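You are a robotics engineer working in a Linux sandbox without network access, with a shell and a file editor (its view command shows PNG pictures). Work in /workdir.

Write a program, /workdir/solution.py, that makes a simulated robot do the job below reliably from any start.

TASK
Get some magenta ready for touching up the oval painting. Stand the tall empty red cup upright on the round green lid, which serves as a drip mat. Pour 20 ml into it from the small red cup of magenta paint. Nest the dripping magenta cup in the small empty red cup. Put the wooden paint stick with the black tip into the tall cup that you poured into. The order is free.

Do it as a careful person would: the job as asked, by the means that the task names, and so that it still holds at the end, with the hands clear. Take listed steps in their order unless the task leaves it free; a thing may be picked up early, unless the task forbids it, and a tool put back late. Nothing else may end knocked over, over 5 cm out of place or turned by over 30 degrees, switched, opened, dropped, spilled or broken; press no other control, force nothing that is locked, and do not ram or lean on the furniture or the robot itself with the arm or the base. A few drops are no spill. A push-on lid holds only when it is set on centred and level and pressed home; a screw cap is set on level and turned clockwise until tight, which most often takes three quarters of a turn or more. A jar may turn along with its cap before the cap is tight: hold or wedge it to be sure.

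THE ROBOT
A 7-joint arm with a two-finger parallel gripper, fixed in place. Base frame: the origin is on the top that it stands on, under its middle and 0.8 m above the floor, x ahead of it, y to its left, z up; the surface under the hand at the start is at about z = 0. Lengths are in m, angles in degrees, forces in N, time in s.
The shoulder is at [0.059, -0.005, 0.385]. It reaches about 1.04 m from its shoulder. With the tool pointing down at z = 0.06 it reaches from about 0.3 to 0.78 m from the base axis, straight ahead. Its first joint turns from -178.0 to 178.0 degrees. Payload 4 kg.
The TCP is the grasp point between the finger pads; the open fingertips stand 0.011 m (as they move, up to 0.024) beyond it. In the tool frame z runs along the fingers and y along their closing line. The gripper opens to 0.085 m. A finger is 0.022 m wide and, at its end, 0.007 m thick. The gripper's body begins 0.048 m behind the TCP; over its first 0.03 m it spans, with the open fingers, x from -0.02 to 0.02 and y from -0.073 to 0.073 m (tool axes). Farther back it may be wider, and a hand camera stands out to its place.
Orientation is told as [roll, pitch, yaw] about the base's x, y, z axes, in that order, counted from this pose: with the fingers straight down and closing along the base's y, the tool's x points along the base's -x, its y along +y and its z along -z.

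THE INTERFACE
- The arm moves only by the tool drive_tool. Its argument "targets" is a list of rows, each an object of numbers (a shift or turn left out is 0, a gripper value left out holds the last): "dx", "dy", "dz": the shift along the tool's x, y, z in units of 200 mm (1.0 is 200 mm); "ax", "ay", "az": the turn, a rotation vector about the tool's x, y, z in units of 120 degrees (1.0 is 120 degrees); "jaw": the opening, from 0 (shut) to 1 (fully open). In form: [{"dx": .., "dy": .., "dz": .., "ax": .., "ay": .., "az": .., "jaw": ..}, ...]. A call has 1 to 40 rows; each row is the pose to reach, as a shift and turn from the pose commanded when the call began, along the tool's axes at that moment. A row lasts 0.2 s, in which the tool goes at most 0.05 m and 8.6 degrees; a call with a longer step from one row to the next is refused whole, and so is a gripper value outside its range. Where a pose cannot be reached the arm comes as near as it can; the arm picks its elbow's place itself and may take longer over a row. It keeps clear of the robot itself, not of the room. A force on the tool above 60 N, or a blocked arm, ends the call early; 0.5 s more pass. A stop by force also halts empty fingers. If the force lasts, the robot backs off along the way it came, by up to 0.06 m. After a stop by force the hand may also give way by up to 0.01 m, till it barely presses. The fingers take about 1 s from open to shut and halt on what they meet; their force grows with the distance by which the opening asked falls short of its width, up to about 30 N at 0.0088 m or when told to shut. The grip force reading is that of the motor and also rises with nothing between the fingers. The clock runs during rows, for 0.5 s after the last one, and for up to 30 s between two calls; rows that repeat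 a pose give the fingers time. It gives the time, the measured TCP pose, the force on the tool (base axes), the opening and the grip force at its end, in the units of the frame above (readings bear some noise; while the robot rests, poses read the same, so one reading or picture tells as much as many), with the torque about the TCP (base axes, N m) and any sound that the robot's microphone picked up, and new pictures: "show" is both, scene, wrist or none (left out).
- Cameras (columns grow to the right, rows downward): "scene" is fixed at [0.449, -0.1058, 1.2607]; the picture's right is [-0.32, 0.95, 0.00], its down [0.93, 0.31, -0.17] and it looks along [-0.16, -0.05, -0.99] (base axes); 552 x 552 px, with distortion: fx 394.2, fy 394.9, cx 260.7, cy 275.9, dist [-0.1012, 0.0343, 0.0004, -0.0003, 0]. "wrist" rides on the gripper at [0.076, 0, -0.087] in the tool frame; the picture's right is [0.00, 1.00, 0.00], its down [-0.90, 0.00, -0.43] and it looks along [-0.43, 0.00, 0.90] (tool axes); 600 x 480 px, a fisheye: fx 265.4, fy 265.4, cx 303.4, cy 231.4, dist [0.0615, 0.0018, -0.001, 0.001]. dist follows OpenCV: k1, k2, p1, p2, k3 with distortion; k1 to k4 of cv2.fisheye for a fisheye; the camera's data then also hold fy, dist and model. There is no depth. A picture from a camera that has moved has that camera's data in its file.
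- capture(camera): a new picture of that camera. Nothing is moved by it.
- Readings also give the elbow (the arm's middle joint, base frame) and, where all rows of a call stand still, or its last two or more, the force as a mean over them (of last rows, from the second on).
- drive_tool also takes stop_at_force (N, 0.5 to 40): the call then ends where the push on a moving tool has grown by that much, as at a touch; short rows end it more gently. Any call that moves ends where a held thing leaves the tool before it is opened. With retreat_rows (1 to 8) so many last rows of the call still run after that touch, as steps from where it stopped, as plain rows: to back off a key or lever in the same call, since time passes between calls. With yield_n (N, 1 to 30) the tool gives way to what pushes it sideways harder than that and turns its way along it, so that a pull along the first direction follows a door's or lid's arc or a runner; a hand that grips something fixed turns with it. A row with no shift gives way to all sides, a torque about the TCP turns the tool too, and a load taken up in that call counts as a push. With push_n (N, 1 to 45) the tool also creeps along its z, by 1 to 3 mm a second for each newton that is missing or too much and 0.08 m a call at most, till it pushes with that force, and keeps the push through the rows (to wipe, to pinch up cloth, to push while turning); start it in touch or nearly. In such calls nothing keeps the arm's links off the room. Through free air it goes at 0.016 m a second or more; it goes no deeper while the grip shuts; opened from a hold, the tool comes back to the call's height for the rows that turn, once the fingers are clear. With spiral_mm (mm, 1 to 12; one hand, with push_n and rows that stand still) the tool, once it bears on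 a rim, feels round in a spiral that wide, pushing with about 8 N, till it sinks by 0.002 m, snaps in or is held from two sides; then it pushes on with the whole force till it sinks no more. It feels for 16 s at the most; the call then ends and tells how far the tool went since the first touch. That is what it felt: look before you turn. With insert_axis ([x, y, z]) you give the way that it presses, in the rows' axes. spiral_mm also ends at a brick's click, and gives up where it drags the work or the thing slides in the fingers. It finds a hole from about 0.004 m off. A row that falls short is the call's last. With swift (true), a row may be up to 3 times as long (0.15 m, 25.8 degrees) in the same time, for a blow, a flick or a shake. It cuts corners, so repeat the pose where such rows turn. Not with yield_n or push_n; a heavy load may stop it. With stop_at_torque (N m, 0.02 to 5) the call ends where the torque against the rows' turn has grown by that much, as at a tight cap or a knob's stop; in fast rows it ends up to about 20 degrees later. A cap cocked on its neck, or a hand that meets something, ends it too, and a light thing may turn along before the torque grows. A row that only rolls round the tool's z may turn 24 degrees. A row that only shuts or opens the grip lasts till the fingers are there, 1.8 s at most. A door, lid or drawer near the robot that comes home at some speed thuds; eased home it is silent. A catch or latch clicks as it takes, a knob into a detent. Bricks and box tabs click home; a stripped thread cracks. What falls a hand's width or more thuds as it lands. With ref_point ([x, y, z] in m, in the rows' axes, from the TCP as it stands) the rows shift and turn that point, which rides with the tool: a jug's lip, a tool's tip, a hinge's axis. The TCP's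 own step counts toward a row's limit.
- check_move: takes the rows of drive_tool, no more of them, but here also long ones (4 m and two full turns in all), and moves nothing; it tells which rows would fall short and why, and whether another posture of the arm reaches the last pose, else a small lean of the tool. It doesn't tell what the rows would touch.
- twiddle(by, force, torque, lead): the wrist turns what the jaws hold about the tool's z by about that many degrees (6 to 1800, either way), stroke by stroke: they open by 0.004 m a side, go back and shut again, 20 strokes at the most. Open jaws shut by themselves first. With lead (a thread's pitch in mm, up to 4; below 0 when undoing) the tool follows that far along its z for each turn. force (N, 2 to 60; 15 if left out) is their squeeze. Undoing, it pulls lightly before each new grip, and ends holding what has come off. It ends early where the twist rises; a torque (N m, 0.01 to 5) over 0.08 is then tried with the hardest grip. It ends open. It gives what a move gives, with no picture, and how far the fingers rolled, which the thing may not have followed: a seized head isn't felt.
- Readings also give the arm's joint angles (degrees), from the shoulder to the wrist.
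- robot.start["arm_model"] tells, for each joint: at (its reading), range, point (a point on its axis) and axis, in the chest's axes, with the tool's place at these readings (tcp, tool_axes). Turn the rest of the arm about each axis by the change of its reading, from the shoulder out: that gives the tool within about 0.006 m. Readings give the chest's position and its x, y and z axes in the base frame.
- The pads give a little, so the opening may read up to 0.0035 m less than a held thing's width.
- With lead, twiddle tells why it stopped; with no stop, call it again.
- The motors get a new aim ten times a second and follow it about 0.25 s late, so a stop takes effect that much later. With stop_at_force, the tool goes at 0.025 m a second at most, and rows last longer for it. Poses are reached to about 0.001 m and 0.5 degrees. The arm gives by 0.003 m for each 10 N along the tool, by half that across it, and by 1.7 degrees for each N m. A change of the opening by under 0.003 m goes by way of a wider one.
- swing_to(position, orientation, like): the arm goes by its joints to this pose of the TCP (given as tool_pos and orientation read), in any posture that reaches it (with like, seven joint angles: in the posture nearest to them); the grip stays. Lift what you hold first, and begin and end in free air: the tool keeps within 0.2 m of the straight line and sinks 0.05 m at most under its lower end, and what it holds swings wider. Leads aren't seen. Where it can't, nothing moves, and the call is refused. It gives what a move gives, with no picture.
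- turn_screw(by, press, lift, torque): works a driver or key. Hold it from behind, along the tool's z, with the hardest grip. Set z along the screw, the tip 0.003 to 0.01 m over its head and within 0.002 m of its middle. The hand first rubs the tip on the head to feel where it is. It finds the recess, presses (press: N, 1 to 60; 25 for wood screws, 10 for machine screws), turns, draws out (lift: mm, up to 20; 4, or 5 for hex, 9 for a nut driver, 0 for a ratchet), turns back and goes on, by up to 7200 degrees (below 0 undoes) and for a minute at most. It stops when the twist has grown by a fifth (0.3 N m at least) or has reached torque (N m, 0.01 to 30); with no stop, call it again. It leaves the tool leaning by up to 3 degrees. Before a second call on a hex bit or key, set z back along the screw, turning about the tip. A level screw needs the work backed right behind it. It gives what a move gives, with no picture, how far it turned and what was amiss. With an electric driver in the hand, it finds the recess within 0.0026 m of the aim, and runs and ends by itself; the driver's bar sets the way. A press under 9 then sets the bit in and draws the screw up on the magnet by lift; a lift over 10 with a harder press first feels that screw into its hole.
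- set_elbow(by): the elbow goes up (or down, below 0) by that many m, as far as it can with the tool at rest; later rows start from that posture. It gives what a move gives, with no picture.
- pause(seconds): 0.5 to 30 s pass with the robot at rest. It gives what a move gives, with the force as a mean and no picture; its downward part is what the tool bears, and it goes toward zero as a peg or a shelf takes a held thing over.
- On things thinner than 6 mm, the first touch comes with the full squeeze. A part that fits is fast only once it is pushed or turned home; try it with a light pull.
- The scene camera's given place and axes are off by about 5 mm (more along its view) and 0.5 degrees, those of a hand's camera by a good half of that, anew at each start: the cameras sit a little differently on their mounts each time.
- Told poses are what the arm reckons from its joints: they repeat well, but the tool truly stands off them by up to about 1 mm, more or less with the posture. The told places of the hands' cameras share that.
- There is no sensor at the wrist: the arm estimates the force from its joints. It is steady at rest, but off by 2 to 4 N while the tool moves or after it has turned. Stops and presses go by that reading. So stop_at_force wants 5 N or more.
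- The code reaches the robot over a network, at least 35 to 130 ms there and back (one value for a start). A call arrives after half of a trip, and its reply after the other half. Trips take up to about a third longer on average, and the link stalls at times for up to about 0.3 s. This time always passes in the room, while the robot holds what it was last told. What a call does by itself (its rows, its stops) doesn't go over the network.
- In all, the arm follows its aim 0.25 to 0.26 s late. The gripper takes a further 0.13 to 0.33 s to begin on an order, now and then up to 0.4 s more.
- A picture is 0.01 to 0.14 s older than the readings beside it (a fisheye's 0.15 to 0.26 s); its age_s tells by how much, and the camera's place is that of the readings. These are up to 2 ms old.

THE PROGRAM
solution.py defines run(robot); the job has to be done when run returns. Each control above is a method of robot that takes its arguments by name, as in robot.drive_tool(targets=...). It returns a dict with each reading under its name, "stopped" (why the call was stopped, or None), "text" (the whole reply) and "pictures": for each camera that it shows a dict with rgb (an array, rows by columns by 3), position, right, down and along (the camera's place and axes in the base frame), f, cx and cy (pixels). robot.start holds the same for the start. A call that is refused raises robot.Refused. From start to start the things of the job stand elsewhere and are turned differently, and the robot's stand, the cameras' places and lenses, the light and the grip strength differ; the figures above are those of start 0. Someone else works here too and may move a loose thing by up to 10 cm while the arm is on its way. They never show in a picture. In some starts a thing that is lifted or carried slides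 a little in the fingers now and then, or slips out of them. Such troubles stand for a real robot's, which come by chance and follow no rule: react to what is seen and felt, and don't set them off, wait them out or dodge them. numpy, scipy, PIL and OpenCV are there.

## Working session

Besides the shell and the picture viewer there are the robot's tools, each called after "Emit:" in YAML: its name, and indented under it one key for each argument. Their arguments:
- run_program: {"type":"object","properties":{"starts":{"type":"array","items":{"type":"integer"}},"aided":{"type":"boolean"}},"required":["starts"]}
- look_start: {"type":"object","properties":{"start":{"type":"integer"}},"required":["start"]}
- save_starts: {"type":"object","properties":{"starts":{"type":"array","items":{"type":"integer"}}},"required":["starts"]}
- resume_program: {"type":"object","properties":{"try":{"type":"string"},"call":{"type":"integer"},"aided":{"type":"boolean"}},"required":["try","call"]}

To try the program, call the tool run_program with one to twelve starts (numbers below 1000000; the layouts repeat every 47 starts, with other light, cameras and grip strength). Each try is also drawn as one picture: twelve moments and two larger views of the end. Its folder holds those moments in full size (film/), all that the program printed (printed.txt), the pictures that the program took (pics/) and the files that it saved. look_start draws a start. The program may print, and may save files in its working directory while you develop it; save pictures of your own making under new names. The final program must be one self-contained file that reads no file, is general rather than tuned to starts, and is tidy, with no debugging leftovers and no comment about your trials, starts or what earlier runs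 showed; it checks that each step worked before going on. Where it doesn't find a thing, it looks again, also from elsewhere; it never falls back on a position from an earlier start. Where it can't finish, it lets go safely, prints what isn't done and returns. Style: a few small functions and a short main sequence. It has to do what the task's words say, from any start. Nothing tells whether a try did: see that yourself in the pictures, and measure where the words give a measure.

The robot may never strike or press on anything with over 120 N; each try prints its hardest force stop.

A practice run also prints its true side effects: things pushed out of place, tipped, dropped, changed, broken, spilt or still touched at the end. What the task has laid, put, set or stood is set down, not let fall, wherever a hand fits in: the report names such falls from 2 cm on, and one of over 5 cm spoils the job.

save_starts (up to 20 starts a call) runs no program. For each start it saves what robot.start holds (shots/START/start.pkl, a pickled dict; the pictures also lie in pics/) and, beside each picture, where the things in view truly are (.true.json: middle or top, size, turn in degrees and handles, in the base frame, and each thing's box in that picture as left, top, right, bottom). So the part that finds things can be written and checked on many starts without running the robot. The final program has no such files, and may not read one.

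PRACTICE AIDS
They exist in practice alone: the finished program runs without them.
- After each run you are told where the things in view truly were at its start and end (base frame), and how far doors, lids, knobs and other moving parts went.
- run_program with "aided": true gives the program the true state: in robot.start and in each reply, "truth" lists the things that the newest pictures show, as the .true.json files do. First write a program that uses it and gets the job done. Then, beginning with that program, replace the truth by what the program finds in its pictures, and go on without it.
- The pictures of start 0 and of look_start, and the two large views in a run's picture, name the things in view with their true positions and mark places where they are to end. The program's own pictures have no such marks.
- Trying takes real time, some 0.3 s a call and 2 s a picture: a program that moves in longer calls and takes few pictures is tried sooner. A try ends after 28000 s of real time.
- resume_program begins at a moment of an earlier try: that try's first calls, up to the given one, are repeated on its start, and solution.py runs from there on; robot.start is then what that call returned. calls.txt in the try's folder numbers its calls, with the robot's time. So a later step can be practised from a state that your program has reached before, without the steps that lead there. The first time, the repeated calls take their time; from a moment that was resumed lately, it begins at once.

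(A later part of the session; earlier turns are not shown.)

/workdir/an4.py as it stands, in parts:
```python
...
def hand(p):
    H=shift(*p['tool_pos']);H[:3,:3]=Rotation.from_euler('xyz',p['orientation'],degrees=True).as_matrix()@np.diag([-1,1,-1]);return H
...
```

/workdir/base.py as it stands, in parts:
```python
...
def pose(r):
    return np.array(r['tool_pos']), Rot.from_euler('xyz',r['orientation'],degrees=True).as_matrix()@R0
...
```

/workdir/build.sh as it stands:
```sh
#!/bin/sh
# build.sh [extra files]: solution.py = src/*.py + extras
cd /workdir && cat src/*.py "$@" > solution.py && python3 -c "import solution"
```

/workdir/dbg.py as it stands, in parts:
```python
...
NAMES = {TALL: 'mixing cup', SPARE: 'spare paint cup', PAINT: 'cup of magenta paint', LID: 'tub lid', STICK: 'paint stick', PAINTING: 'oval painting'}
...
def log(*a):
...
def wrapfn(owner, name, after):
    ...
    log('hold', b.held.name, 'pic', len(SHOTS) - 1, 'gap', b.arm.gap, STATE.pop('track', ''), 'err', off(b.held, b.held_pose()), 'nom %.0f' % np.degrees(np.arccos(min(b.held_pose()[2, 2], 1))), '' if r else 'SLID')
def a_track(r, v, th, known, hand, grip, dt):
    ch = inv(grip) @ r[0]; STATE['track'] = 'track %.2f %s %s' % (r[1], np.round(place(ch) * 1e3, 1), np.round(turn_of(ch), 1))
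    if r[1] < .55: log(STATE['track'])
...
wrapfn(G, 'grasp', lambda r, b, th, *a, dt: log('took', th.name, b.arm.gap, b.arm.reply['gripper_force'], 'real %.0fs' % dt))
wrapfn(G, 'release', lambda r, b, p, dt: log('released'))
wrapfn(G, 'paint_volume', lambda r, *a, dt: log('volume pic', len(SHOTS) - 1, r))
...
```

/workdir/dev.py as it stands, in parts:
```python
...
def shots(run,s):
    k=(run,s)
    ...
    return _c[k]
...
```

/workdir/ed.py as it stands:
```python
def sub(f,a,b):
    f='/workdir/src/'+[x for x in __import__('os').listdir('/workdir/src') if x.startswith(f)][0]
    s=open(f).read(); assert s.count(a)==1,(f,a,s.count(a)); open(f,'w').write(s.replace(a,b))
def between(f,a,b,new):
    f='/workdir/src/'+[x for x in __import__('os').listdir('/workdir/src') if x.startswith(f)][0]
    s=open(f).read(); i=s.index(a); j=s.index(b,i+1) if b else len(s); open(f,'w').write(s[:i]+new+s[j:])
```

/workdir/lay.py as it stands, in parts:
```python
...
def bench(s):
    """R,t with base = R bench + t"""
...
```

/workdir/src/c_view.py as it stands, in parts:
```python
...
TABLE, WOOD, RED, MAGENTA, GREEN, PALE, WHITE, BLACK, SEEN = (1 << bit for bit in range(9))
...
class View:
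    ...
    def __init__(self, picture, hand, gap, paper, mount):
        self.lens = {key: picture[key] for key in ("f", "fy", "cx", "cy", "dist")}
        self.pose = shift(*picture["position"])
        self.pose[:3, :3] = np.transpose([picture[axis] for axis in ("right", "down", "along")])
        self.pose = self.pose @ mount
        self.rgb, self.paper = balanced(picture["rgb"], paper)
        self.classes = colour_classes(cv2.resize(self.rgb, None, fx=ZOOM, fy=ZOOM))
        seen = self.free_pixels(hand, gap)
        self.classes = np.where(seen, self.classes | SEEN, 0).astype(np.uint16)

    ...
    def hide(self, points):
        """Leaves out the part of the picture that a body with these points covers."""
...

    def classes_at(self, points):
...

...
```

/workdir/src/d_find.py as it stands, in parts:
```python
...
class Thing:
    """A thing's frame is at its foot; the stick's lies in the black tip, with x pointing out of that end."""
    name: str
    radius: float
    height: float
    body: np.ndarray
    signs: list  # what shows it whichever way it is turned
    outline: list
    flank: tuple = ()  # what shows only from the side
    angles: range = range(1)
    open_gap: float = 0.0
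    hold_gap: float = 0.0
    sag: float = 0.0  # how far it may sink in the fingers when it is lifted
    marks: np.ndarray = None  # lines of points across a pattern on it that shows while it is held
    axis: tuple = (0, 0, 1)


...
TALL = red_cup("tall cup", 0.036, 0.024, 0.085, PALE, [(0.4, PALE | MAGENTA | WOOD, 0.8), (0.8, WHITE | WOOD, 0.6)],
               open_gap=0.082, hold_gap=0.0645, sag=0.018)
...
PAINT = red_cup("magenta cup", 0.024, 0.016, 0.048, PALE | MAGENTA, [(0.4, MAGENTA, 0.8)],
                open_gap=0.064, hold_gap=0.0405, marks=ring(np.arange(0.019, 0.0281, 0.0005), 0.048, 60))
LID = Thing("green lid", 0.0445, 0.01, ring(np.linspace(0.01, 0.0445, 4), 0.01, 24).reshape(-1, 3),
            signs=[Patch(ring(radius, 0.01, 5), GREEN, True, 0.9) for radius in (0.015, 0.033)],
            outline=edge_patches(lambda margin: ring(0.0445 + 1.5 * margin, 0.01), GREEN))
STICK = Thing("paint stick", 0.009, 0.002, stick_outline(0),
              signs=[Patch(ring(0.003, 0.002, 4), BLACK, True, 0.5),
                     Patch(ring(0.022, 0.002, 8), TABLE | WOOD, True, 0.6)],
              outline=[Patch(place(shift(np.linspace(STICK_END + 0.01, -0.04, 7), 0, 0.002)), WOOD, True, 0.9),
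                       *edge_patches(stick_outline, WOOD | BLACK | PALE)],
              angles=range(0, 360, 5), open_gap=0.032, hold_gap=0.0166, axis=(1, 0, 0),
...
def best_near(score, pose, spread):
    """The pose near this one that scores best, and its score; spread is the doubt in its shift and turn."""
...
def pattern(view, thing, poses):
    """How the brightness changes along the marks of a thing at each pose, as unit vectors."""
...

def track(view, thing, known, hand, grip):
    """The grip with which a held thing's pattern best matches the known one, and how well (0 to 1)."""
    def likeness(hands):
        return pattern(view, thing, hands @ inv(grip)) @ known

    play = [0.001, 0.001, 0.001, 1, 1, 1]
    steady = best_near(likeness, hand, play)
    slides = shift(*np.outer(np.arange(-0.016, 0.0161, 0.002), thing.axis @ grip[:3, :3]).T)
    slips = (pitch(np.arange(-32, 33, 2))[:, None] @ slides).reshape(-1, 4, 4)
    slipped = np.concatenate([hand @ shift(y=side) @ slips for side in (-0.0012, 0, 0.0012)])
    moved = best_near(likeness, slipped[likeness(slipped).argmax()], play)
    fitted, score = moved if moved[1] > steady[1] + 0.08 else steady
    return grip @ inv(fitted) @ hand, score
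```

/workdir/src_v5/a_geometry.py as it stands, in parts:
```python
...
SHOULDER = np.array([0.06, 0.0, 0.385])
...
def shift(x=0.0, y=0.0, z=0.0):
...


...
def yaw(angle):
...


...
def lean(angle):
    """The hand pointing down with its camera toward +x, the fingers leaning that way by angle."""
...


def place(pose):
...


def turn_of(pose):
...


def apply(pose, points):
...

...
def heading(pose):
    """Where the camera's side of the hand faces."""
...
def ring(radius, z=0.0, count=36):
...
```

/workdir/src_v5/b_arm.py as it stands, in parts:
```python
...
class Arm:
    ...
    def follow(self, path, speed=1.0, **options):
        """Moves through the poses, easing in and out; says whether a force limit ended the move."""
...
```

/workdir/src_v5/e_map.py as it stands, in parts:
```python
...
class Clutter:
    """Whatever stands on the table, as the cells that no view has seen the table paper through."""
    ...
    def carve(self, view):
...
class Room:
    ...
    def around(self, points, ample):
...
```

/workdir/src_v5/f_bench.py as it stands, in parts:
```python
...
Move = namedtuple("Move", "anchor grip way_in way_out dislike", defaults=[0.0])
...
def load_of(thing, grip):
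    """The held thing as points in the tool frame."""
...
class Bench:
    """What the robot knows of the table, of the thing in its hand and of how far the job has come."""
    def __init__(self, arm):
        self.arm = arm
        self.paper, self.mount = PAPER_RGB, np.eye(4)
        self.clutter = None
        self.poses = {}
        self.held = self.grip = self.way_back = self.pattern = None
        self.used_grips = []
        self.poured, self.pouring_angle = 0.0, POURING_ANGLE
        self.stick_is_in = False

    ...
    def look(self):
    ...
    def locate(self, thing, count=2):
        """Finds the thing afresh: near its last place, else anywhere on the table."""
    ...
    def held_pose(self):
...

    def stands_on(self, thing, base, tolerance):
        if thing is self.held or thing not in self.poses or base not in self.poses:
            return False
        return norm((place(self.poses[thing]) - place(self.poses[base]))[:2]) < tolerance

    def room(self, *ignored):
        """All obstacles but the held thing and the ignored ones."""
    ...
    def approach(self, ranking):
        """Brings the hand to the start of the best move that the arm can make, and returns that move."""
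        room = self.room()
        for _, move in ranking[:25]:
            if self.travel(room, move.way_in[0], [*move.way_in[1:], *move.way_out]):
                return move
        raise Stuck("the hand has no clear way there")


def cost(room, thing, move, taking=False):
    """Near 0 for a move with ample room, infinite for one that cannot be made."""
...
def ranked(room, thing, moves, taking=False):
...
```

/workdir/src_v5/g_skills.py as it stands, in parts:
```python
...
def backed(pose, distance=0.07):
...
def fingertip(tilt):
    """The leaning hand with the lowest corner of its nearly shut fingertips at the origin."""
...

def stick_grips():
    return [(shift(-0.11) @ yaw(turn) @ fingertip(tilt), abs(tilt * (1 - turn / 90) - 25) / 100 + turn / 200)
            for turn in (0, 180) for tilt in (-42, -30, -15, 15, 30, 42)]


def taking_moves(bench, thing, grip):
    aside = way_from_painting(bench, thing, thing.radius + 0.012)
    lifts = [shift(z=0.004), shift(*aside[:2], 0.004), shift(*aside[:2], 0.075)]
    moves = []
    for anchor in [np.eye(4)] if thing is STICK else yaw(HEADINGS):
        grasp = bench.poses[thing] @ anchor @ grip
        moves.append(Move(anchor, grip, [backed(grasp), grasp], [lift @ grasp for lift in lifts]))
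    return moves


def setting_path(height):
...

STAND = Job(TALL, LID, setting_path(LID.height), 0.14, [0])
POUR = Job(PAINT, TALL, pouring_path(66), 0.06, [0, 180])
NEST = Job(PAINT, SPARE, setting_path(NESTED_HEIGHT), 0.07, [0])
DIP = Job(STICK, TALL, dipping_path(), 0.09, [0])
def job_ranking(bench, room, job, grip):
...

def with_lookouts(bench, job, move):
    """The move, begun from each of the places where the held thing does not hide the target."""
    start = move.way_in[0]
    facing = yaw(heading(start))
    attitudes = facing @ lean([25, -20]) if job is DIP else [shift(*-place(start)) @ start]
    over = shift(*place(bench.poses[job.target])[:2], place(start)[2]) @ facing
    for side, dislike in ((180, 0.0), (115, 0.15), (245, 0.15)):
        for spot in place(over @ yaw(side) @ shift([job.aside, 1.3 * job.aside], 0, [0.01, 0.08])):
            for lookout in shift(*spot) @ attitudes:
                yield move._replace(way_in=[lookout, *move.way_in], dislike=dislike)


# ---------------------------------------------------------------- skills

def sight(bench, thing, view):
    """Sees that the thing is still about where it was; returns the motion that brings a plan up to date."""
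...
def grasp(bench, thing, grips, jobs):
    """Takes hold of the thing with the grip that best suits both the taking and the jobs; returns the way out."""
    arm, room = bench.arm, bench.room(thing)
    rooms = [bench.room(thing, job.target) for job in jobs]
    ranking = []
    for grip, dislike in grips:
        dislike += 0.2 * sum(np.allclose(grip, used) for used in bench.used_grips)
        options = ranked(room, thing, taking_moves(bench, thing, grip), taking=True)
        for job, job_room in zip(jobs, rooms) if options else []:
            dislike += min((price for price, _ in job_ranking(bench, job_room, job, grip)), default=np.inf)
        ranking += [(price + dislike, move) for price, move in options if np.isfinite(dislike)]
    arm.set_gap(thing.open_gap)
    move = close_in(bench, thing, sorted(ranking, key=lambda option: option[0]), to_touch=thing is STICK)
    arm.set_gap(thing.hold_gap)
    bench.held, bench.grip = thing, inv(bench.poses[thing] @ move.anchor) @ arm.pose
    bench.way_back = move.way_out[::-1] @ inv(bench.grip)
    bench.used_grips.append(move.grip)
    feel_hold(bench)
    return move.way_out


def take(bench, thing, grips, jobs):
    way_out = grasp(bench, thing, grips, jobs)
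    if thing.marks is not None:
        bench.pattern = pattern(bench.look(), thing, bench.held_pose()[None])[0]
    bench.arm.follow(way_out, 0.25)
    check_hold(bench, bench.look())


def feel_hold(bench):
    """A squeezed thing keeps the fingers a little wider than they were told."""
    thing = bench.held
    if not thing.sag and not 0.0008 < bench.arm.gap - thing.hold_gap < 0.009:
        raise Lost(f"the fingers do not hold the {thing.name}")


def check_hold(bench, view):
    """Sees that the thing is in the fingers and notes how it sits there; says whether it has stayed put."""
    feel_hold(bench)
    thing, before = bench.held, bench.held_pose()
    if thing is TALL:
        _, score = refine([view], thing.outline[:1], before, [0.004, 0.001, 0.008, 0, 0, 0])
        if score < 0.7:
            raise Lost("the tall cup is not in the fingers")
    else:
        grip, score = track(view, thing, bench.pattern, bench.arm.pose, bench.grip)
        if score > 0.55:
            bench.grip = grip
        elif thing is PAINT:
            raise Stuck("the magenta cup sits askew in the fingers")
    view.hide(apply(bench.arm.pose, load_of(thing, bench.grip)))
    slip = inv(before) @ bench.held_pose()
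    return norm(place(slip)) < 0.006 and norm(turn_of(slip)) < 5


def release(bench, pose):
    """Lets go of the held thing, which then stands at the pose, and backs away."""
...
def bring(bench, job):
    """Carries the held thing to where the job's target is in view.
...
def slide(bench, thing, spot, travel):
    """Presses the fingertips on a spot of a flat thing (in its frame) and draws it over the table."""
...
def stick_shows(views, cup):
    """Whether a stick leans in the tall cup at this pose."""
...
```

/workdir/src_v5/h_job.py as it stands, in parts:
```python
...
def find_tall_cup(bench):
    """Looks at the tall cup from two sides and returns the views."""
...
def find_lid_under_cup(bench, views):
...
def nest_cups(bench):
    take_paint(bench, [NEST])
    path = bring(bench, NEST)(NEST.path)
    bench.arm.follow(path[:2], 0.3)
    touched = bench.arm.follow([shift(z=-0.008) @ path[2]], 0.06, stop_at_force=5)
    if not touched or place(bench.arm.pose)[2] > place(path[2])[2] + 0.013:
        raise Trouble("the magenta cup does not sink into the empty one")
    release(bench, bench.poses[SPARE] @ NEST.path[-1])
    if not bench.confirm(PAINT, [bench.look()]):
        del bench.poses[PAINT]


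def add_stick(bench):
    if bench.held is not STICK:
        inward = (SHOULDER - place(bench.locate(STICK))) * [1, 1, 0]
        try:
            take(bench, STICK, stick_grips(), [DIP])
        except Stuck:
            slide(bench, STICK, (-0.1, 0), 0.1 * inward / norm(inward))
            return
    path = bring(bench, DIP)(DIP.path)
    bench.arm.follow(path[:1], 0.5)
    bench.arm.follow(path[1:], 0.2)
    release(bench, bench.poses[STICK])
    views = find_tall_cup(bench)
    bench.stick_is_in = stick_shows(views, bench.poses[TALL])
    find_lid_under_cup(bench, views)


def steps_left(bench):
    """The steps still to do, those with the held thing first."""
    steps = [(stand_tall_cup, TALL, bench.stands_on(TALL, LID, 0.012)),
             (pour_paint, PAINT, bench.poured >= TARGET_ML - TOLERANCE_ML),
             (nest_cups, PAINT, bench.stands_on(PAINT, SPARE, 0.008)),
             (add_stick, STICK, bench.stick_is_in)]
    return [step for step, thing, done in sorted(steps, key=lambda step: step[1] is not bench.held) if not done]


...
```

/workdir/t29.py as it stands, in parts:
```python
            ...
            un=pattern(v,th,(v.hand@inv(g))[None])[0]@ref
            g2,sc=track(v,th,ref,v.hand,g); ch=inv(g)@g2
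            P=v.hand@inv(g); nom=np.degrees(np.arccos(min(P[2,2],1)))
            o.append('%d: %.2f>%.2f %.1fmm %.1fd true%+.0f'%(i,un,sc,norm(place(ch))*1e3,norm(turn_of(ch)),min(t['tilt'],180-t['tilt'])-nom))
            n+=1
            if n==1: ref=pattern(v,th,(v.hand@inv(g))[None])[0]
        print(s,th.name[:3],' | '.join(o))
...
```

```bash
cd /workdir && cat > /tmp/e.py <<'EOF'
from ed import *
sub('c','''        self.lens = {key''','''        self.hand = hand
        self.lens = {key''')
sub('d','''def track(view, thing, known, hand, grip):''','''def track(view, thing, known, grip):''')
sub('d','''    play = [0.001, 0.001, 0.001, 1, 1, 1]
    steady = best_near(likeness, hand, play)
''','''    hand, play = view.hand, [0.001, 0.001, 0.001, 1, 1, 1]
    steady = best_near(lambda hands: likeness(hands) - 0.008 * norm(turn_of(inv(hand) @ hands), axis=1) ** 2, hand, play)
''')
sub('f','''        self.held = self.grip = self.way_back = self.pattern = None
''','''        self.held = self.grip = self.way_back = self.pattern = self.view_past_load = None
''')
sub('f','''                return move
        raise Stuck''','''                self.used_grips += [] if move.grip is None else [move.grip]
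                return move
        raise Stuck''')
sub('f','''    def stands_on(''','''    def share_in_sight(self, thing, hand):
        """How much of the thing's rim the camera would see, past the held thing, with the hand at this pose."""
        view = self.view_past_load
        rim = apply(view.hand @ inv(hand) @ self.poses[thing], ring(thing.radius, thing.height))
        return np.mean(view.classes_at(rim) & SEEN > 0)

    def stands_on(''')
sub('g','''    bench.used_grips.append(move.grip)
''','')
between('g','def stick_grips','def taking_moves','''def stick_grips():
    """The flatter the fingertips lie, the longer the piece of the stick's thin edge that they hold."""
    return [(shift(-0.11) @ yaw(turn) @ fingertip(tilt), abs(tilt) / 40 + 0.15 * (tilt * (90 - turn) < 0) + turn / 900)
            for turn in (0, 180) for tilt in (-30, -20, -12, 12, 20, 30, 42)]


''')
between('g','def with_lookouts','# ---------------------------------------------------------------- skills','''def with_lookouts(bench, job, move):
    """The move, begun from each of the places where the held thing does not hide the target."""
    start = move.way_in[0]
    facing = yaw(heading(start))
    attitudes = facing @ lean([25, -20]) if job is DIP else [shift(*-place(start)) @ start]
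    over = shift(*place(bench.poses[job.target])[:2], place(start)[2]) @ facing
    for side in (180, 115, 245):
        for spot in place(over @ yaw(side) @ shift([job.aside, 1.3 * job.aside], 0, [0.01, 0.08])):
            for lookout in shift(*spot) @ attitudes:
                hidden = 1 - bench.share_in_sight(job.target, lookout)
                if hidden < 0.45:
                    yield move._replace(way_in=[lookout, *move.way_in], dislike=0.15 * (side != 180) + 2 * hidden ** 2)


''')
between('g','def take(','def feel_hold','''def take(bench, thing, grips, jobs):
    way_out = grasp(bench, thing, grips, jobs)
    if thing.marks is not None:
        note_pattern(bench, bench.look())
    bench.arm.follow(way_out, 0.25)
    view = bench.look()
    check_hold(bench, view)
    if thing is PAINT:
        note_pattern(bench, view)  # on the table the painting may have hidden a part of it


def note_pattern(bench, view):
    bench.pattern = pattern(view, bench.held, bench.held_pose()[None])[0]


''')
sub('g','track(view, thing, bench.pattern, bench.arm.pose, bench.grip)','track(view, thing, bench.pattern, bench.grip)')
sub('g','''    slip = inv(before)''','''    bench.view_past_load = view
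    slip = inv(before)''')
sub('h','''place(path[2])[2] + 0.013''','''place(path[2])[2] + 0.017''')
between('h','def add_stick','def steps_left','''def take_stick(bench):
    """Picks the stick up, first drawing it nearer if the hand cannot get at it."""
    inward = (SHOULDER - place(bench.locate(STICK))) * [1, 1, 0]
    try:
        take(bench, STICK, stick_grips(), [DIP])
    except Stuck:
        slide(bench, STICK, (-0.1, 0), 0.1 * inward / norm(inward))
        bench.locate(STICK)
        take(bench, STICK, stick_grips(), [DIP])


def add_stick(bench):
    if bench.held is not STICK:
        take_stick(bench)
    try:
        path = bring(bench, DIP)(DIP.path)
        bench.arm.follow(path[:1], 0.6)
        bench.arm.follow(path[1:], 0.3)
    except Lost as trouble:
        print(f"add_stick: {trouble}")
    release(bench, shift(*place(bench.held_pose())[:2]))
    views = find_tall_cup(bench)
    bench.stick_is_in = stick_shows(views, bench.poses[TALL])
    find_lid_under_cup(bench, views)


''')
s=open('dbg.py').read().replace("def a_track(r, v, th, known, hand, grip, dt)","def a_track(r, v, th, known, grip, dt)");open('dbg.py','w').write(s)
s=open('t29.py').read().replace("track(v,th,ref,v.hand,g)","track(v,th,ref,g)").replace("o.append('%d: %.2f>","g=g2;o.append('%d: %.2f>").replace("P=v.hand@inv(g);","P=v.hand@inv(g2);").replace("if n==1:","if n==1 and th is PAINT:");open('t29.py','w').write(s)
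EOF
PYTHONPATH=. python3 /tmp/e.py && ./build.sh dbg.py && python3 t29.py > /tmp/t29.txt &
cd /workdir; sleep 3; cat > t30.py <<'EOF'
exec(open('dev.py').read())
class FakeArm: gap=.085
def bench_at(run,s,i):
    S=shots(run,s); b=Bench(FakeArm()); b.clutter=Clutter([view(run,s,k) for k in range(10)])
    TH={t.name:t for t in NAMES}
    b.poses={TH[n]:p for n,p in S[i]['poses'].items()}
    for k in range(10,i): 
        if not S[k]['held']: b.clutter.carve(view(run,s,k))
    if S[i]['held']:
        b.held=TH[S[i]['held']]; b.grip=S[i]['grip']; v=view(run,s,i); v.hide(apply(v.hand,load_of(b.held,b.grip))); b.view_past_load=v
    return b
def lean_of(p): return np.degrees(np.arcsin((inv(yaw(heading(p)))@p)[0,2]))
if __name__=='__main__':
  for run,s,i,job in [(47,38,17,STAND),(47,83,28,POUR),(47,83,28,NEST),(47,83,53,DIP),(47,41,44,DIP),(47,16,61,DIP),(47,16,40,POUR),(47,16,40,NEST),(47,10,17,STAND)]:
    b=bench_at(run,s,i); room=b.room(job.target); best=job_ranking(b,room,job,b.grip)[:12]
    m=best[0][1]
    print(s,job.thing.name,'->',job.target.name,'best %.2f'%best[0][0],[round(w.dislike,2) for w in with_lookouts(b,job,m)])
    R=ranked(room,job.thing,[w for _,m in best for w in with_lookouts(b,job,m)]); print('   ',len(R),[(round(c,2),round(m.dislike,2)) for c,m in R[:4]])
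EOF
python3 t30.py 2>&1 | sed 's/np.float64//g'; wait; cat /tmp/t29.txt
```

```text
38 tall cup -> green lid best 0.15 []
    0 []
83 magenta cup -> tall cup best 0.00 [(0.0), (0.0), (0.15), (0.15), (0.15), (0.15)]
    72 [((0.0), (0.0)), ((0.0), (0.0)), ((0.0), (0.0)), ((0.0), (0.0))]
83 magenta cup -> small empty cup best 0.18 [(0.0), (0.0), (0.15), (0.15), (0.15), (0.15)]
    72 [((0.19), (0.0)), ((0.19), (0.0)), ((0.2), (0.0)), ((0.2), (0.0))]
83 paint stick -> tall cup best 0.00 [(0.4), (0.4), (0.15), (0.15), (0.15), (0.15), (0.15), (0.15), (0.15), (0.15)]
    67 [((0.16), (0.15)), ((0.16), (0.15)), ((0.16), (0.15)), ((0.17), (0.15))]
41 paint stick -> tall cup best 10.64 [(0.0), (0.22), (0.0), (0.15), (0.15), (0.15), (0.15), (0.15), (0.15), (0.15), (0.15)]
    60 [((10.64), (0.0)), ((10.64), (0.0)), ((10.67), (0.0)), ((10.67), (0.0))]
16 paint stick -> tall cup best 0.00 [(0.15), (0.15), (0.15), (0.15), (0.15), (0.15), (0.15), (0.15)]
    80 [((0.17), (0.15)), ((0.17), (0.15)), ((0.18), (0.15)), ((0.18), (0.15))]
16 magenta cup -> tall cup best 0.01 [(0.0), (0.0), (0.15), (0.15), (0.15), (0.15)]
    68 [((0.01), (0.0)), ((0.01), (0.0)), ((0.01), (0.0)), ((0.02), (0.0))]
16 magenta cup -> small empty cup best 0.38 [(0.0), (0.0), (0.15), (0.15), (0.15), (0.15)]
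    72 [((0.39), (0.0)), ((0.39), (0.0)), ((0.39), (0.0)), ((0.39), (0.0))]
10 tall cup -> green lid best 0.00 [(0.45), (0.41), (0.5), (0.45)]
    37 [((0.41), (0.41)), ((0.41), (0.41)), ((0.41), (0.41)), ((0.42), (0.41))]
10 mag REF | 30: 0.64>0.65 0.1mm 0.5d true+0 | 31: 0.57>0.88 1.2mm 0.3d true-0 | 32: 0.79>0.86 0.4mm 0.1d true+1 | 34: 0.82>0.87 0.4mm 0.0d true+0 | 35: 0.82>0.88 0.8mm 0.3d true+1
10 pai REF | 42: 0.96>0.99 0.4mm 0.1d true+1 | 43: 0.34>0.95 1.4mm 0.2d true+0
13 mag REF | 28: 0.56>0.68 0.7mm 0.5d true-0 | 29: 0.82>0.86 0.7mm 0.2d true+1 | 30: 0.82>0.84 0.4mm 0.3d true-0 | 32: 0.83>0.86 0.3mm 0.2d true+0 | 33: 0.61>0.81 1.1mm 0.5d true+0 | 34: 0.72>0.82 0.6mm 0.3d true-0 | 36: 0.67>0.84 0.7mm 0.2d true-0 | 37: 0.72>0.92 1.0mm 0.3d true-0
13 pai REF | 44: 0.95>0.99 0.5mm 0.1d true+0 | 45: 0.96>0.99 0.8mm 0.1d true+0
14 mag REF | 28: 0.90>0.93 0.3mm 0.2d true-0 | 29: 0.77>0.87 0.5mm 0.1d true-0 | 30: 0.53>0.90 0.7mm 0.0d true-0 | 32: 0.58>0.85 0.8mm 0.1d true-0 | 33: 0.75>0.84 0.4mm 0.1d true-0
14 pai REF | 40: 0.86>0.97 1.5mm 0.2d true-0 | 41: 0.37>0.49 1.8mm 0.3d true+0
16 mag REF | 40: 0.87>0.92 0.3mm 0.2d true-1 | 41: 0.73>0.84 0.7mm 0.4d true+1 | 42: 0.77>0.84 0.6mm 0.2d true+0 | 44: 0.80>0.83 0.3mm 0.1d true+0 | 45: 0.55>0.78 0.9mm 0.5d true-0 | 46: 0.36>0.67 0.6mm 9.3d true-1 | 47: 0.62>0.71 0.8mm 0.5d true+2 | 48: 0.51>0.71 0.1mm 8.3d true-0 | 49: 0.62>0.67 0.6mm 0.2d true+3
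16 pai REF | REF | 61: 0.40>0.99 0.3mm 0.0d true-1 | 62: 0.27>0.99 0.8mm 0.0d true-0
26 mag REF | 40: 0.88>0.93 0.2mm 0.1d true+0 | 41: 0.82>0.84 0.3mm 0.1d true-1 | 42: 0.75>0.80 0.4mm 0.2d true-0 | 44: 0.77>0.86 0.3mm 0.2d true-1 | 45: 0.53>0.73 0.6mm 1.9d true+1
26 pai REF | 52: 0.87>0.97 0.7mm 0.2d true-0 | 53: 0.02>0.67 5.5mm 1.3d true+7 | 54: 0.21>0.68 4.6mm 1.2d true+8
38 mag 
38 pai 
39 mag REF | 40: 0.86>0.88 0.2mm 0.3d true+0 | 41: 0.51>0.72 0.7mm 0.4d true+1 | 42: 0.68>0.78 0.5mm 0.4d true-0 | 44: 0.61>0.77 0.7mm 0.1d true+0 | 45: 0.61>0.86 0.8mm 0.3d true-0
39 pai REF | 52: 0.89>0.97 1.6mm 0.2d true-0 | 53: 0.50>0.63 1.7mm 0.2d true+0
41 mag REF | 28: 0.74>0.97 0.6mm 0.1d true+1 | 29: 0.00>0.63 2.1mm 3.3d true+2 | 30: 0.68>0.78 0.6mm 1.0d true+0 | 32: 0.77>0.82 0.3mm 0.7d true-0 | 33: 0.78>0.84 0.7mm 0.1d true-0
41 pai REF | 44: 0.05>0.19 3.8mm 0.7d true+3
63 mag REF | 40: 0.90>0.93 0.6mm 0.3d true+1 | 41: 0.82>0.85 0.9mm 0.4d true+0 | 42: 0.81>0.84 0.3mm 0.2d true+1 | 44: 0.81>0.84 0.4mm 0.1d true-0 | 45: 0.56>0.76 0.7mm 0.4d true+1
63 pai REF | 56: 0.44>0.99 0.8mm 0.0d true-0 | 57: 0.80>0.96 1.2mm 0.1d true+0
79 mag REF | 28: 0.92>0.96 0.2mm 0.1d true-0 | 29: 0.35>0.81 1.1mm 0.4d true-0 | 30: 0.78>0.81 0.4mm 0.1d true+1 | 32: 0.81>0.82 0.3mm 0.1d true-0 | 33: 0.70>0.89 0.8mm 0.2d true+1
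79 pai 
83 mag REF | 28: 0.56>0.68 0.7mm 0.3d true-0 | 29: 0.80>0.86 0.8mm 0.4d true+0 | 30: 0.78>0.85 0.4mm 0.1d true+0 | 32: 0.62>0.79 0.7mm 0.2d true+0 | 33: 0.70>0.78 0.4mm 0.3d true-0 | 34: 0.77>0.79 0.2mm 0.2d true-0 | 36: 0.66>0.77 0.8mm 0.6d true+0 | 37: 0.46>0.68 0.8mm 3.8d true+0 | REF | 45: 0.93>0.95 0.2mm 0.1d true-0 | 46: 0.69>0.81 0.4mm 0.5d true-1
83 pai REF | 53: 0.91>0.98 0.4mm 0.1d true-0 | 54: 0.50>0.69 2.1mm 0.4d true+0
84 mag REF | 44: 0.95>0.96 0.1mm 0.1d true+0 | 45: 0.69>0.79 0.4mm 0.6d true-1 | 46: 0.76>0.82 0.9mm 0.3d true+1 | 48: 0.50>0.67 0.8mm 0.2d true-1 | 49: 0.43>0.72 0.8mm 0.3d true-1
84 pai 
```

```bash
cd /workdir && cat > t31.py <<'EOF'
from t30 import *
for run,s,i,job in [(47,38,17,STAND),(47,10,17,STAND),(47,83,17,STAND)]:
    try: b=bench_at(run,s,i)
    except Exception as e: print(e); continue
    if not b.held: continue
    start=b.poses[LID]@STAND.path[0]@b.grip
    print(s,'lean',lean_of(start))
    for dz in (0.01,.08):
      for side in (180,135,115,90,60,0):
        print(dz,side,[round(float(b.share_in_sight(LID,shift(*place(yaw(heading(start)+side)@shift(d,0,dz)))@start)),2) for d in (.06,.1,.14,.18,.22,.26)])
EOF
python3 t31.py
```

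```text
38 lean 56.800039983875045
0.01 180 [0.0, 0.0, 0.0, 0.0, 0.42, 0.69]
0.01 135 [0.0, 0.17, 0.39, 0.61, 0.89, 1.0]
0.01 115 [0.14, 0.28, 0.56, 1.0, 1.0, 1.0]
0.01 90 [0.19, 0.31, 0.5, 0.72, 1.0, 1.0]
0.01 60 [0.19, 0.19, 0.0, 0.14, 0.33, 0.19]
0.01 0 [0.36, 0.22, 0.0, 0.0, 0.0, 0.0]
0.08 180 [0.0, 0.0, 0.0, 0.0, 0.0, 0.0]
0.08 135 [0.08, 0.0, 0.11, 0.33, 0.53, 0.75]
0.08 115 [0.19, 0.14, 0.31, 0.61, 1.0, 1.0]
0.08 90 [0.31, 0.22, 0.14, 0.42, 0.61, 0.86]
0.08 60 [0.33, 0.31, 0.03, 0.0, 0.0, 0.0]
0.08 0 [0.53, 0.25, 0.0, 0.0, 0.0, 0.0]
10 lean 42.29999999999998
0.01 180 [0.0, 0.0, 0.42, 0.69, 1.0, 1.0]
0.01 135 [0.0, 0.17, 0.53, 0.83, 1.0, 1.0]
0.01 115 [0.0, 0.33, 0.64, 1.0, 1.0, 1.0]
0.01 90 [0.0, 0.28, 0.44, 0.83, 1.0, 1.0]
0.01 60 [0.14, 0.11, 0.0, 0.14, 0.28, 0.44]
0.01 0 [0.28, 0.22, 0.14, 0.0, 0.0, 0.0]
0.08 180 [0.0, 0.0, 0.0, 0.31, 0.64, 1.0]
0.08 135 [0.0, 0.0, 0.0, 0.5, 0.78, 1.0]
0.08 115 [0.0, 0.0, 0.36, 0.61, 1.0, 1.0]
0.08 90 [0.0, 0.03, 0.31, 0.53, 0.83, 1.0]
0.08 60 [0.0, 0.14, 0.14, 0.0, 0.0, 0.17]
0.08 0 [0.25, 0.28, 0.33, 0.0, 0.0, 0.0]
83 lean 42.00004339422939
0.01 180 [0.0, 0.0, 0.47, 0.78, 1.0, 1.0]
0.01 135 [0.0, 0.22, 0.56, 0.89, 1.0, 1.0]
0.01 115 [0.0, 0.33, 0.64, 1.0, 1.0, 1.0]
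0.01 90 [0.0, 0.28, 0.47, 0.92, 1.0, 1.0]
0.01 60 [0.08, 0.14, 0.06, 0.28, 0.33, 0.5]
0.01 0 [0.33, 0.22, 0.28, 0.0, 0.0, 0.0]
0.08 180 [0.0, 0.0, 0.0, 0.42, 0.69, 1.0]
0.08 135 [0.0, 0.0, 0.17, 0.56, 0.83, 1.0]
0.08 115 [0.0, 0.0, 0.36, 0.64, 1.0, 1.0]
0.08 90 [0.0, 0.06, 0.33, 0.53, 1.0, 1.0]
0.08 60 [0.0, 0.08, 0.11, 0.0, 0.0, 0.25]
0.08 0 [0.0, 0.28, 0.31, 0.0, 0.0, 0.0]
```

```bash
cd /workdir && cat > /tmp/e.py <<'EOF'
from ed import *
sub('g','shift([job.aside, 1.3 * job.aside], 0, [0.01, 0.08])','shift(job.aside * np.array([1, 1.3, 1.45]), 0, [0.01, 0.01, 0.08])')
sub('g','setting_path(LID.height), 0.14','setting_path(LID.height), 0.16')
between('d','def track(','    slides = ','''def track(view, thing, known, grip):
    """The grip with which a held thing's pattern best matches the known one, and how well (0 to 1)."""
    def likeness(hands):
        return pattern(view, thing, hands @ inv(grip)) @ known

    def likeness_unturned(hands):
        return likeness(hands) - thing.firmness * norm(turn_of(inv(hand) @ hands), axis=1) ** 2

    hand, play = view.hand, [0.001, 0.001, 0.001, 1, 1, 1]
    steady = best_near(likeness_unturned, hand, play)
''')
sub('d','''    axis: tuple = (0, 0, 1)
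''','''    firmness: float = 0.0  # how unlikely it is to turn a little in the fingers
    axis: tuple = (0, 0, 1)
''')
sub('d','''open_gap=0.064, hold_gap=0.0405, marks''','''open_gap=0.064, hold_gap=0.0405, firmness=0.008, marks''')
EOF
PYTHONPATH=. python3 /tmp/e.py && ./build.sh dbg.py && python3 t30.py 2>&1 | sed 's/np.float64//g' | head -4; cat > t32.py <<'EOF'
from t30 import *
for d in sorted(glob.glob(sys.argv[1])):
    run,s=int(d[5:8]),int(d.split('start')[1]); S=shots(run,s)
    idx=[i for i,p in enumerate(S) if p['held']=='magenta cup']
    if not idx or idx[-1]+2>=len(S): continue
    b=bench_at(run,s,idx[-1]+2); t=time.time()
    room=b.room(STICK); jr=b.room(STICK,TALL); o=[]
    for g,dis in stick_grips():
        R=ranked(room,STICK,taking_moves(b,STICK,g),True)
        if not R: continue
        J=job_ranking(b,jr,DIP,g)
        o.append((dis+R[0][0]+(J[0][0] if J else 99),int(g[1,1]>0)*180,round(lean_of(g)),R[0][0],J[0][0] if J else 99))
    print(s,'r %.2f'%norm(place(b.poses[STICK]@shift(-.11))[:2]-SHOULDER[:2]),' | '.join('%.2f (%d,%d) %.1f+%.1f'%x for x in sorted(o)[:4]),'%.0fs'%(time.time()-t),flush=True); _c=globals().get('_c'); 
EOF
python3 t32.py 'runs/04[17]_*'
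```

```text
38 tall cup -> green lid best 0.15 [(0.25), (0.15), (0.15), (0.41), (0.15), (0.15)]
    42 [((0.3), (0.15)), ((0.3), (0.15)), ((0.33), (0.15)), ((0.33), (0.15))]
83 magenta cup -> tall cup best 0.00 [(0.0), (0.0), (0.0), (0.15), (0.15), (0.15), (0.15), (0.15), (0.15)]
    108 [((0.0), (0.0)), ((0.0), (0.0)), ((0.0), (0.0)), ((0.0), (0.0))]
10 r 0.41 0.86 (0,-12) 0.4+0.0 | 1.23 (180,12) 0.6+0.0 | 1.31 (0,-20) 0.6+0.0 | 1.47 (180,20) 0.6+0.0 1s
38 r 0.51 0.62 (180,-12) 0.0+0.1 | 0.80 (180,12) 0.0+0.2 | 0.82 (180,-20) 0.0+0.1 | 1.01 (180,20) 0.0+0.2 1s
60 r 0.43 0.50 (180,-12) 0.0+0.0 | 0.65 (180,12) 0.0+0.0 | 0.70 (180,-20) 0.0+0.0 | 0.85 (180,20) 0.0+0.0 1s
61 r 0.57 0.47 (0,12) 0.2+0.0 | 0.54 (0,-12) 0.1+0.0 | 0.74 (0,-20) 0.1+0.0 | 1.04 (180,12) 0.2+0.2 1s
68 r 0.73 0.75 (0,-12) 0.3+0.0 | 0.89 (180,12) 0.0+0.2 | 0.92 (0,-20) 0.3+0.0 | 1.12 (180,20) 0.0+0.3 1s
79 r 0.49 0.50 (180,-12) 0.0+0.0 | 0.65 (180,12) 0.0+0.0 | 0.70 (180,-20) 0.0+0.0 | 0.85 (180,20) 0.0+0.0 1s
8 r 0.64 0.74 (180,12) 0.0+0.1 | 0.84 (180,-12) 0.3+0.1 | 0.96 (180,20) 0.0+0.1 | 11.93 (180,30) 0.0+10.8 1s
83 r 0.35 0.33 (0,12) 0.0+0.0 | 0.46 (0,-12) 0.0+0.0 | 0.52 (180,-12) 0.0+0.0 | 0.54 (0,20) 0.0+0.0 2s
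84 r 0.50 0.58 (180,-12) 0.0+0.1 | 0.77 (180,12) 0.0+0.1 | 0.77 (180,-20) 0.0+0.1 | 0.96 (180,20) 0.0+0.1 1s
88 r 0.87 12.52 (180,30) 0.3+11.1 | 100.40 (180,42) 0.0+99.0 1s
10 r 0.40 0.61 (0,-12) 0.1+0.0 | 0.99 (180,12) 0.3+0.0 | 0.99 (0,-20) 0.3+0.0 | 1.23 (180,20) 0.4+0.0 1s
13 r 0.43 0.50 (180,-12) 0.0+0.0 | 0.65 (180,12) 0.0+0.0 | 0.70 (180,-20) 0.0+0.0 | 0.85 (180,20) 0.0+0.0 1s
14 r 0.56 0.47 (0,12) 0.2+0.0 | 0.52 (0,-12) 0.1+0.0 | 0.72 (0,-20) 0.1+0.0 | 1.03 (180,12) 0.2+0.2 2s
16 r 0.43 0.56 (0,-12) 0.1+0.0 | 0.67 (0,-20) 0.0+0.0 | 0.82 (0,12) 0.5+0.0 | 0.89 (180,12) 0.1+0.1 1s
26 r 0.46 0.76 (180,-12) 0.0+0.3 | 0.94 (0,12) 0.5+0.1 | 0.96 (180,-20) 0.0+0.3 | 1.05 (180,12) 0.0+0.4 2s
39 r 0.59 0.30 (0,12) 0.0+0.0 | 0.45 (0,-12) 0.0+0.0 | 0.50 (0,20) 0.0+0.0 | 0.70 (0,-20) 0.0+0.0 2s
41 r 0.87 12.52 (180,30) 0.3+11.1 | 100.40 (180,42) 0.0+99.0 1s
63 r 0.43 0.59 (0,-12) 0.1+0.0 | 0.68 (0,-20) 0.0+0.0 | 0.74 (0,12) 0.4+0.0 | 0.93 (180,12) 0.1+0.1 2s
79 r 0.49 0.50 (180,-12) 0.0+0.0 | 0.65 (180,12) 0.0+0.0 | 0.70 (180,-20) 0.0+0.0 | 0.85 (180,20) 0.0+0.0 1s
83 r 0.35 0.33 (0,12) 0.0+0.0 | 0.46 (0,-12) 0.0+0.0 | 0.52 (180,-12) 0.0+0.0 | 0.54 (0,20) 0.0+0.0 2s
84 r 0.50 0.58 (180,-12) 0.0+0.1 | 0.76 (180,-20) 0.0+0.1 | 0.76 (180,12) 0.0+0.1 | 0.95 (180,20) 0.0+0.1 1s
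```

```bash
cd /workdir && cat > /tmp/e.py <<'EOF'
from ed import *
sub('g','for tilt in (-30, -20, -12, 12, 20, 30, 42)]','for tilt in (-20, -12, 12, 20)]')
between('h','def take_stick','    try:\n        path = bring','''def draw_stick_out(bench):
    """Draws the stick over free table to a place where the hand gets at it better."""
    room, pose = bench.room(STICK), bench.poses[STICK]

    def price(travel):
        swept = apply(shift(*np.linspace(0.3 * travel, travel, 8).T) @ pose, STICK.body)
        grasps = shift(*travel) @ pose @ [grip for grip, _ in stick_grips()]
        taking = min(5, *(cost(room, STICK, Move(None, None, [backed(grasp), grasp], [])) for grasp in grasps))
        return taking + norm(place(grasps[0]) - SHOULDER) + 1000 * (0.025 - room.around(swept, 0.025).min())

    slide(bench, STICK, (-0.07, 0), min(ring(0.11, 0, 12), key=price))


def add_stick(bench):
    if bench.held is not STICK:
        bench.locate(STICK)
        try:
            take(bench, STICK, stick_grips(), [DIP])
        except Stuck:
            return draw_stick_out(bench)
''')
s=open('dbg.py').read().replace("wrapfn(G, 'release'","wrapfn(G, 'slide', lambda r, b, th, spot, travel, dt: log('slid', th.name, travel))\nwrapfn(G, 'release'");open('dbg.py','w').write(s)
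EOF
PYTHONPATH=. python3 /tmp/e.py && ./build.sh dbg.py && cat > t33.py <<'EOF'
import t30
from t30 import *
t30.slide=lambda b,th,spot,tr:(print(tr,place(b.poses[STICK])),b.poses.__setitem__(STICK,shift(*tr)@b.poses[STICK]))
b=bench_at(47,41,36); t=time.time(); draw_stick_out(b); print(time.time()-t)
room=b.room(STICK); jr=b.room(STICK,TALL)
for g,dis in stick_grips():
    R=ranked(room,STICK,taking_moves(b,STICK,g),True)
    if R: print(int(g[1,1]>0)*180,round(lean_of(g)),R[0][0],job_ranking(b,jr,DIP,g)[0][0])
EOF
python3 t33.py
```

```text
[-0.055  0.095  0.   ] [ 0.519 -0.606  0.   ]
0.2672276496887207
180 12 0.07499821824793397 0.313385536648269
180 20 7.149051953565419e-32 0.35940145856636546
```

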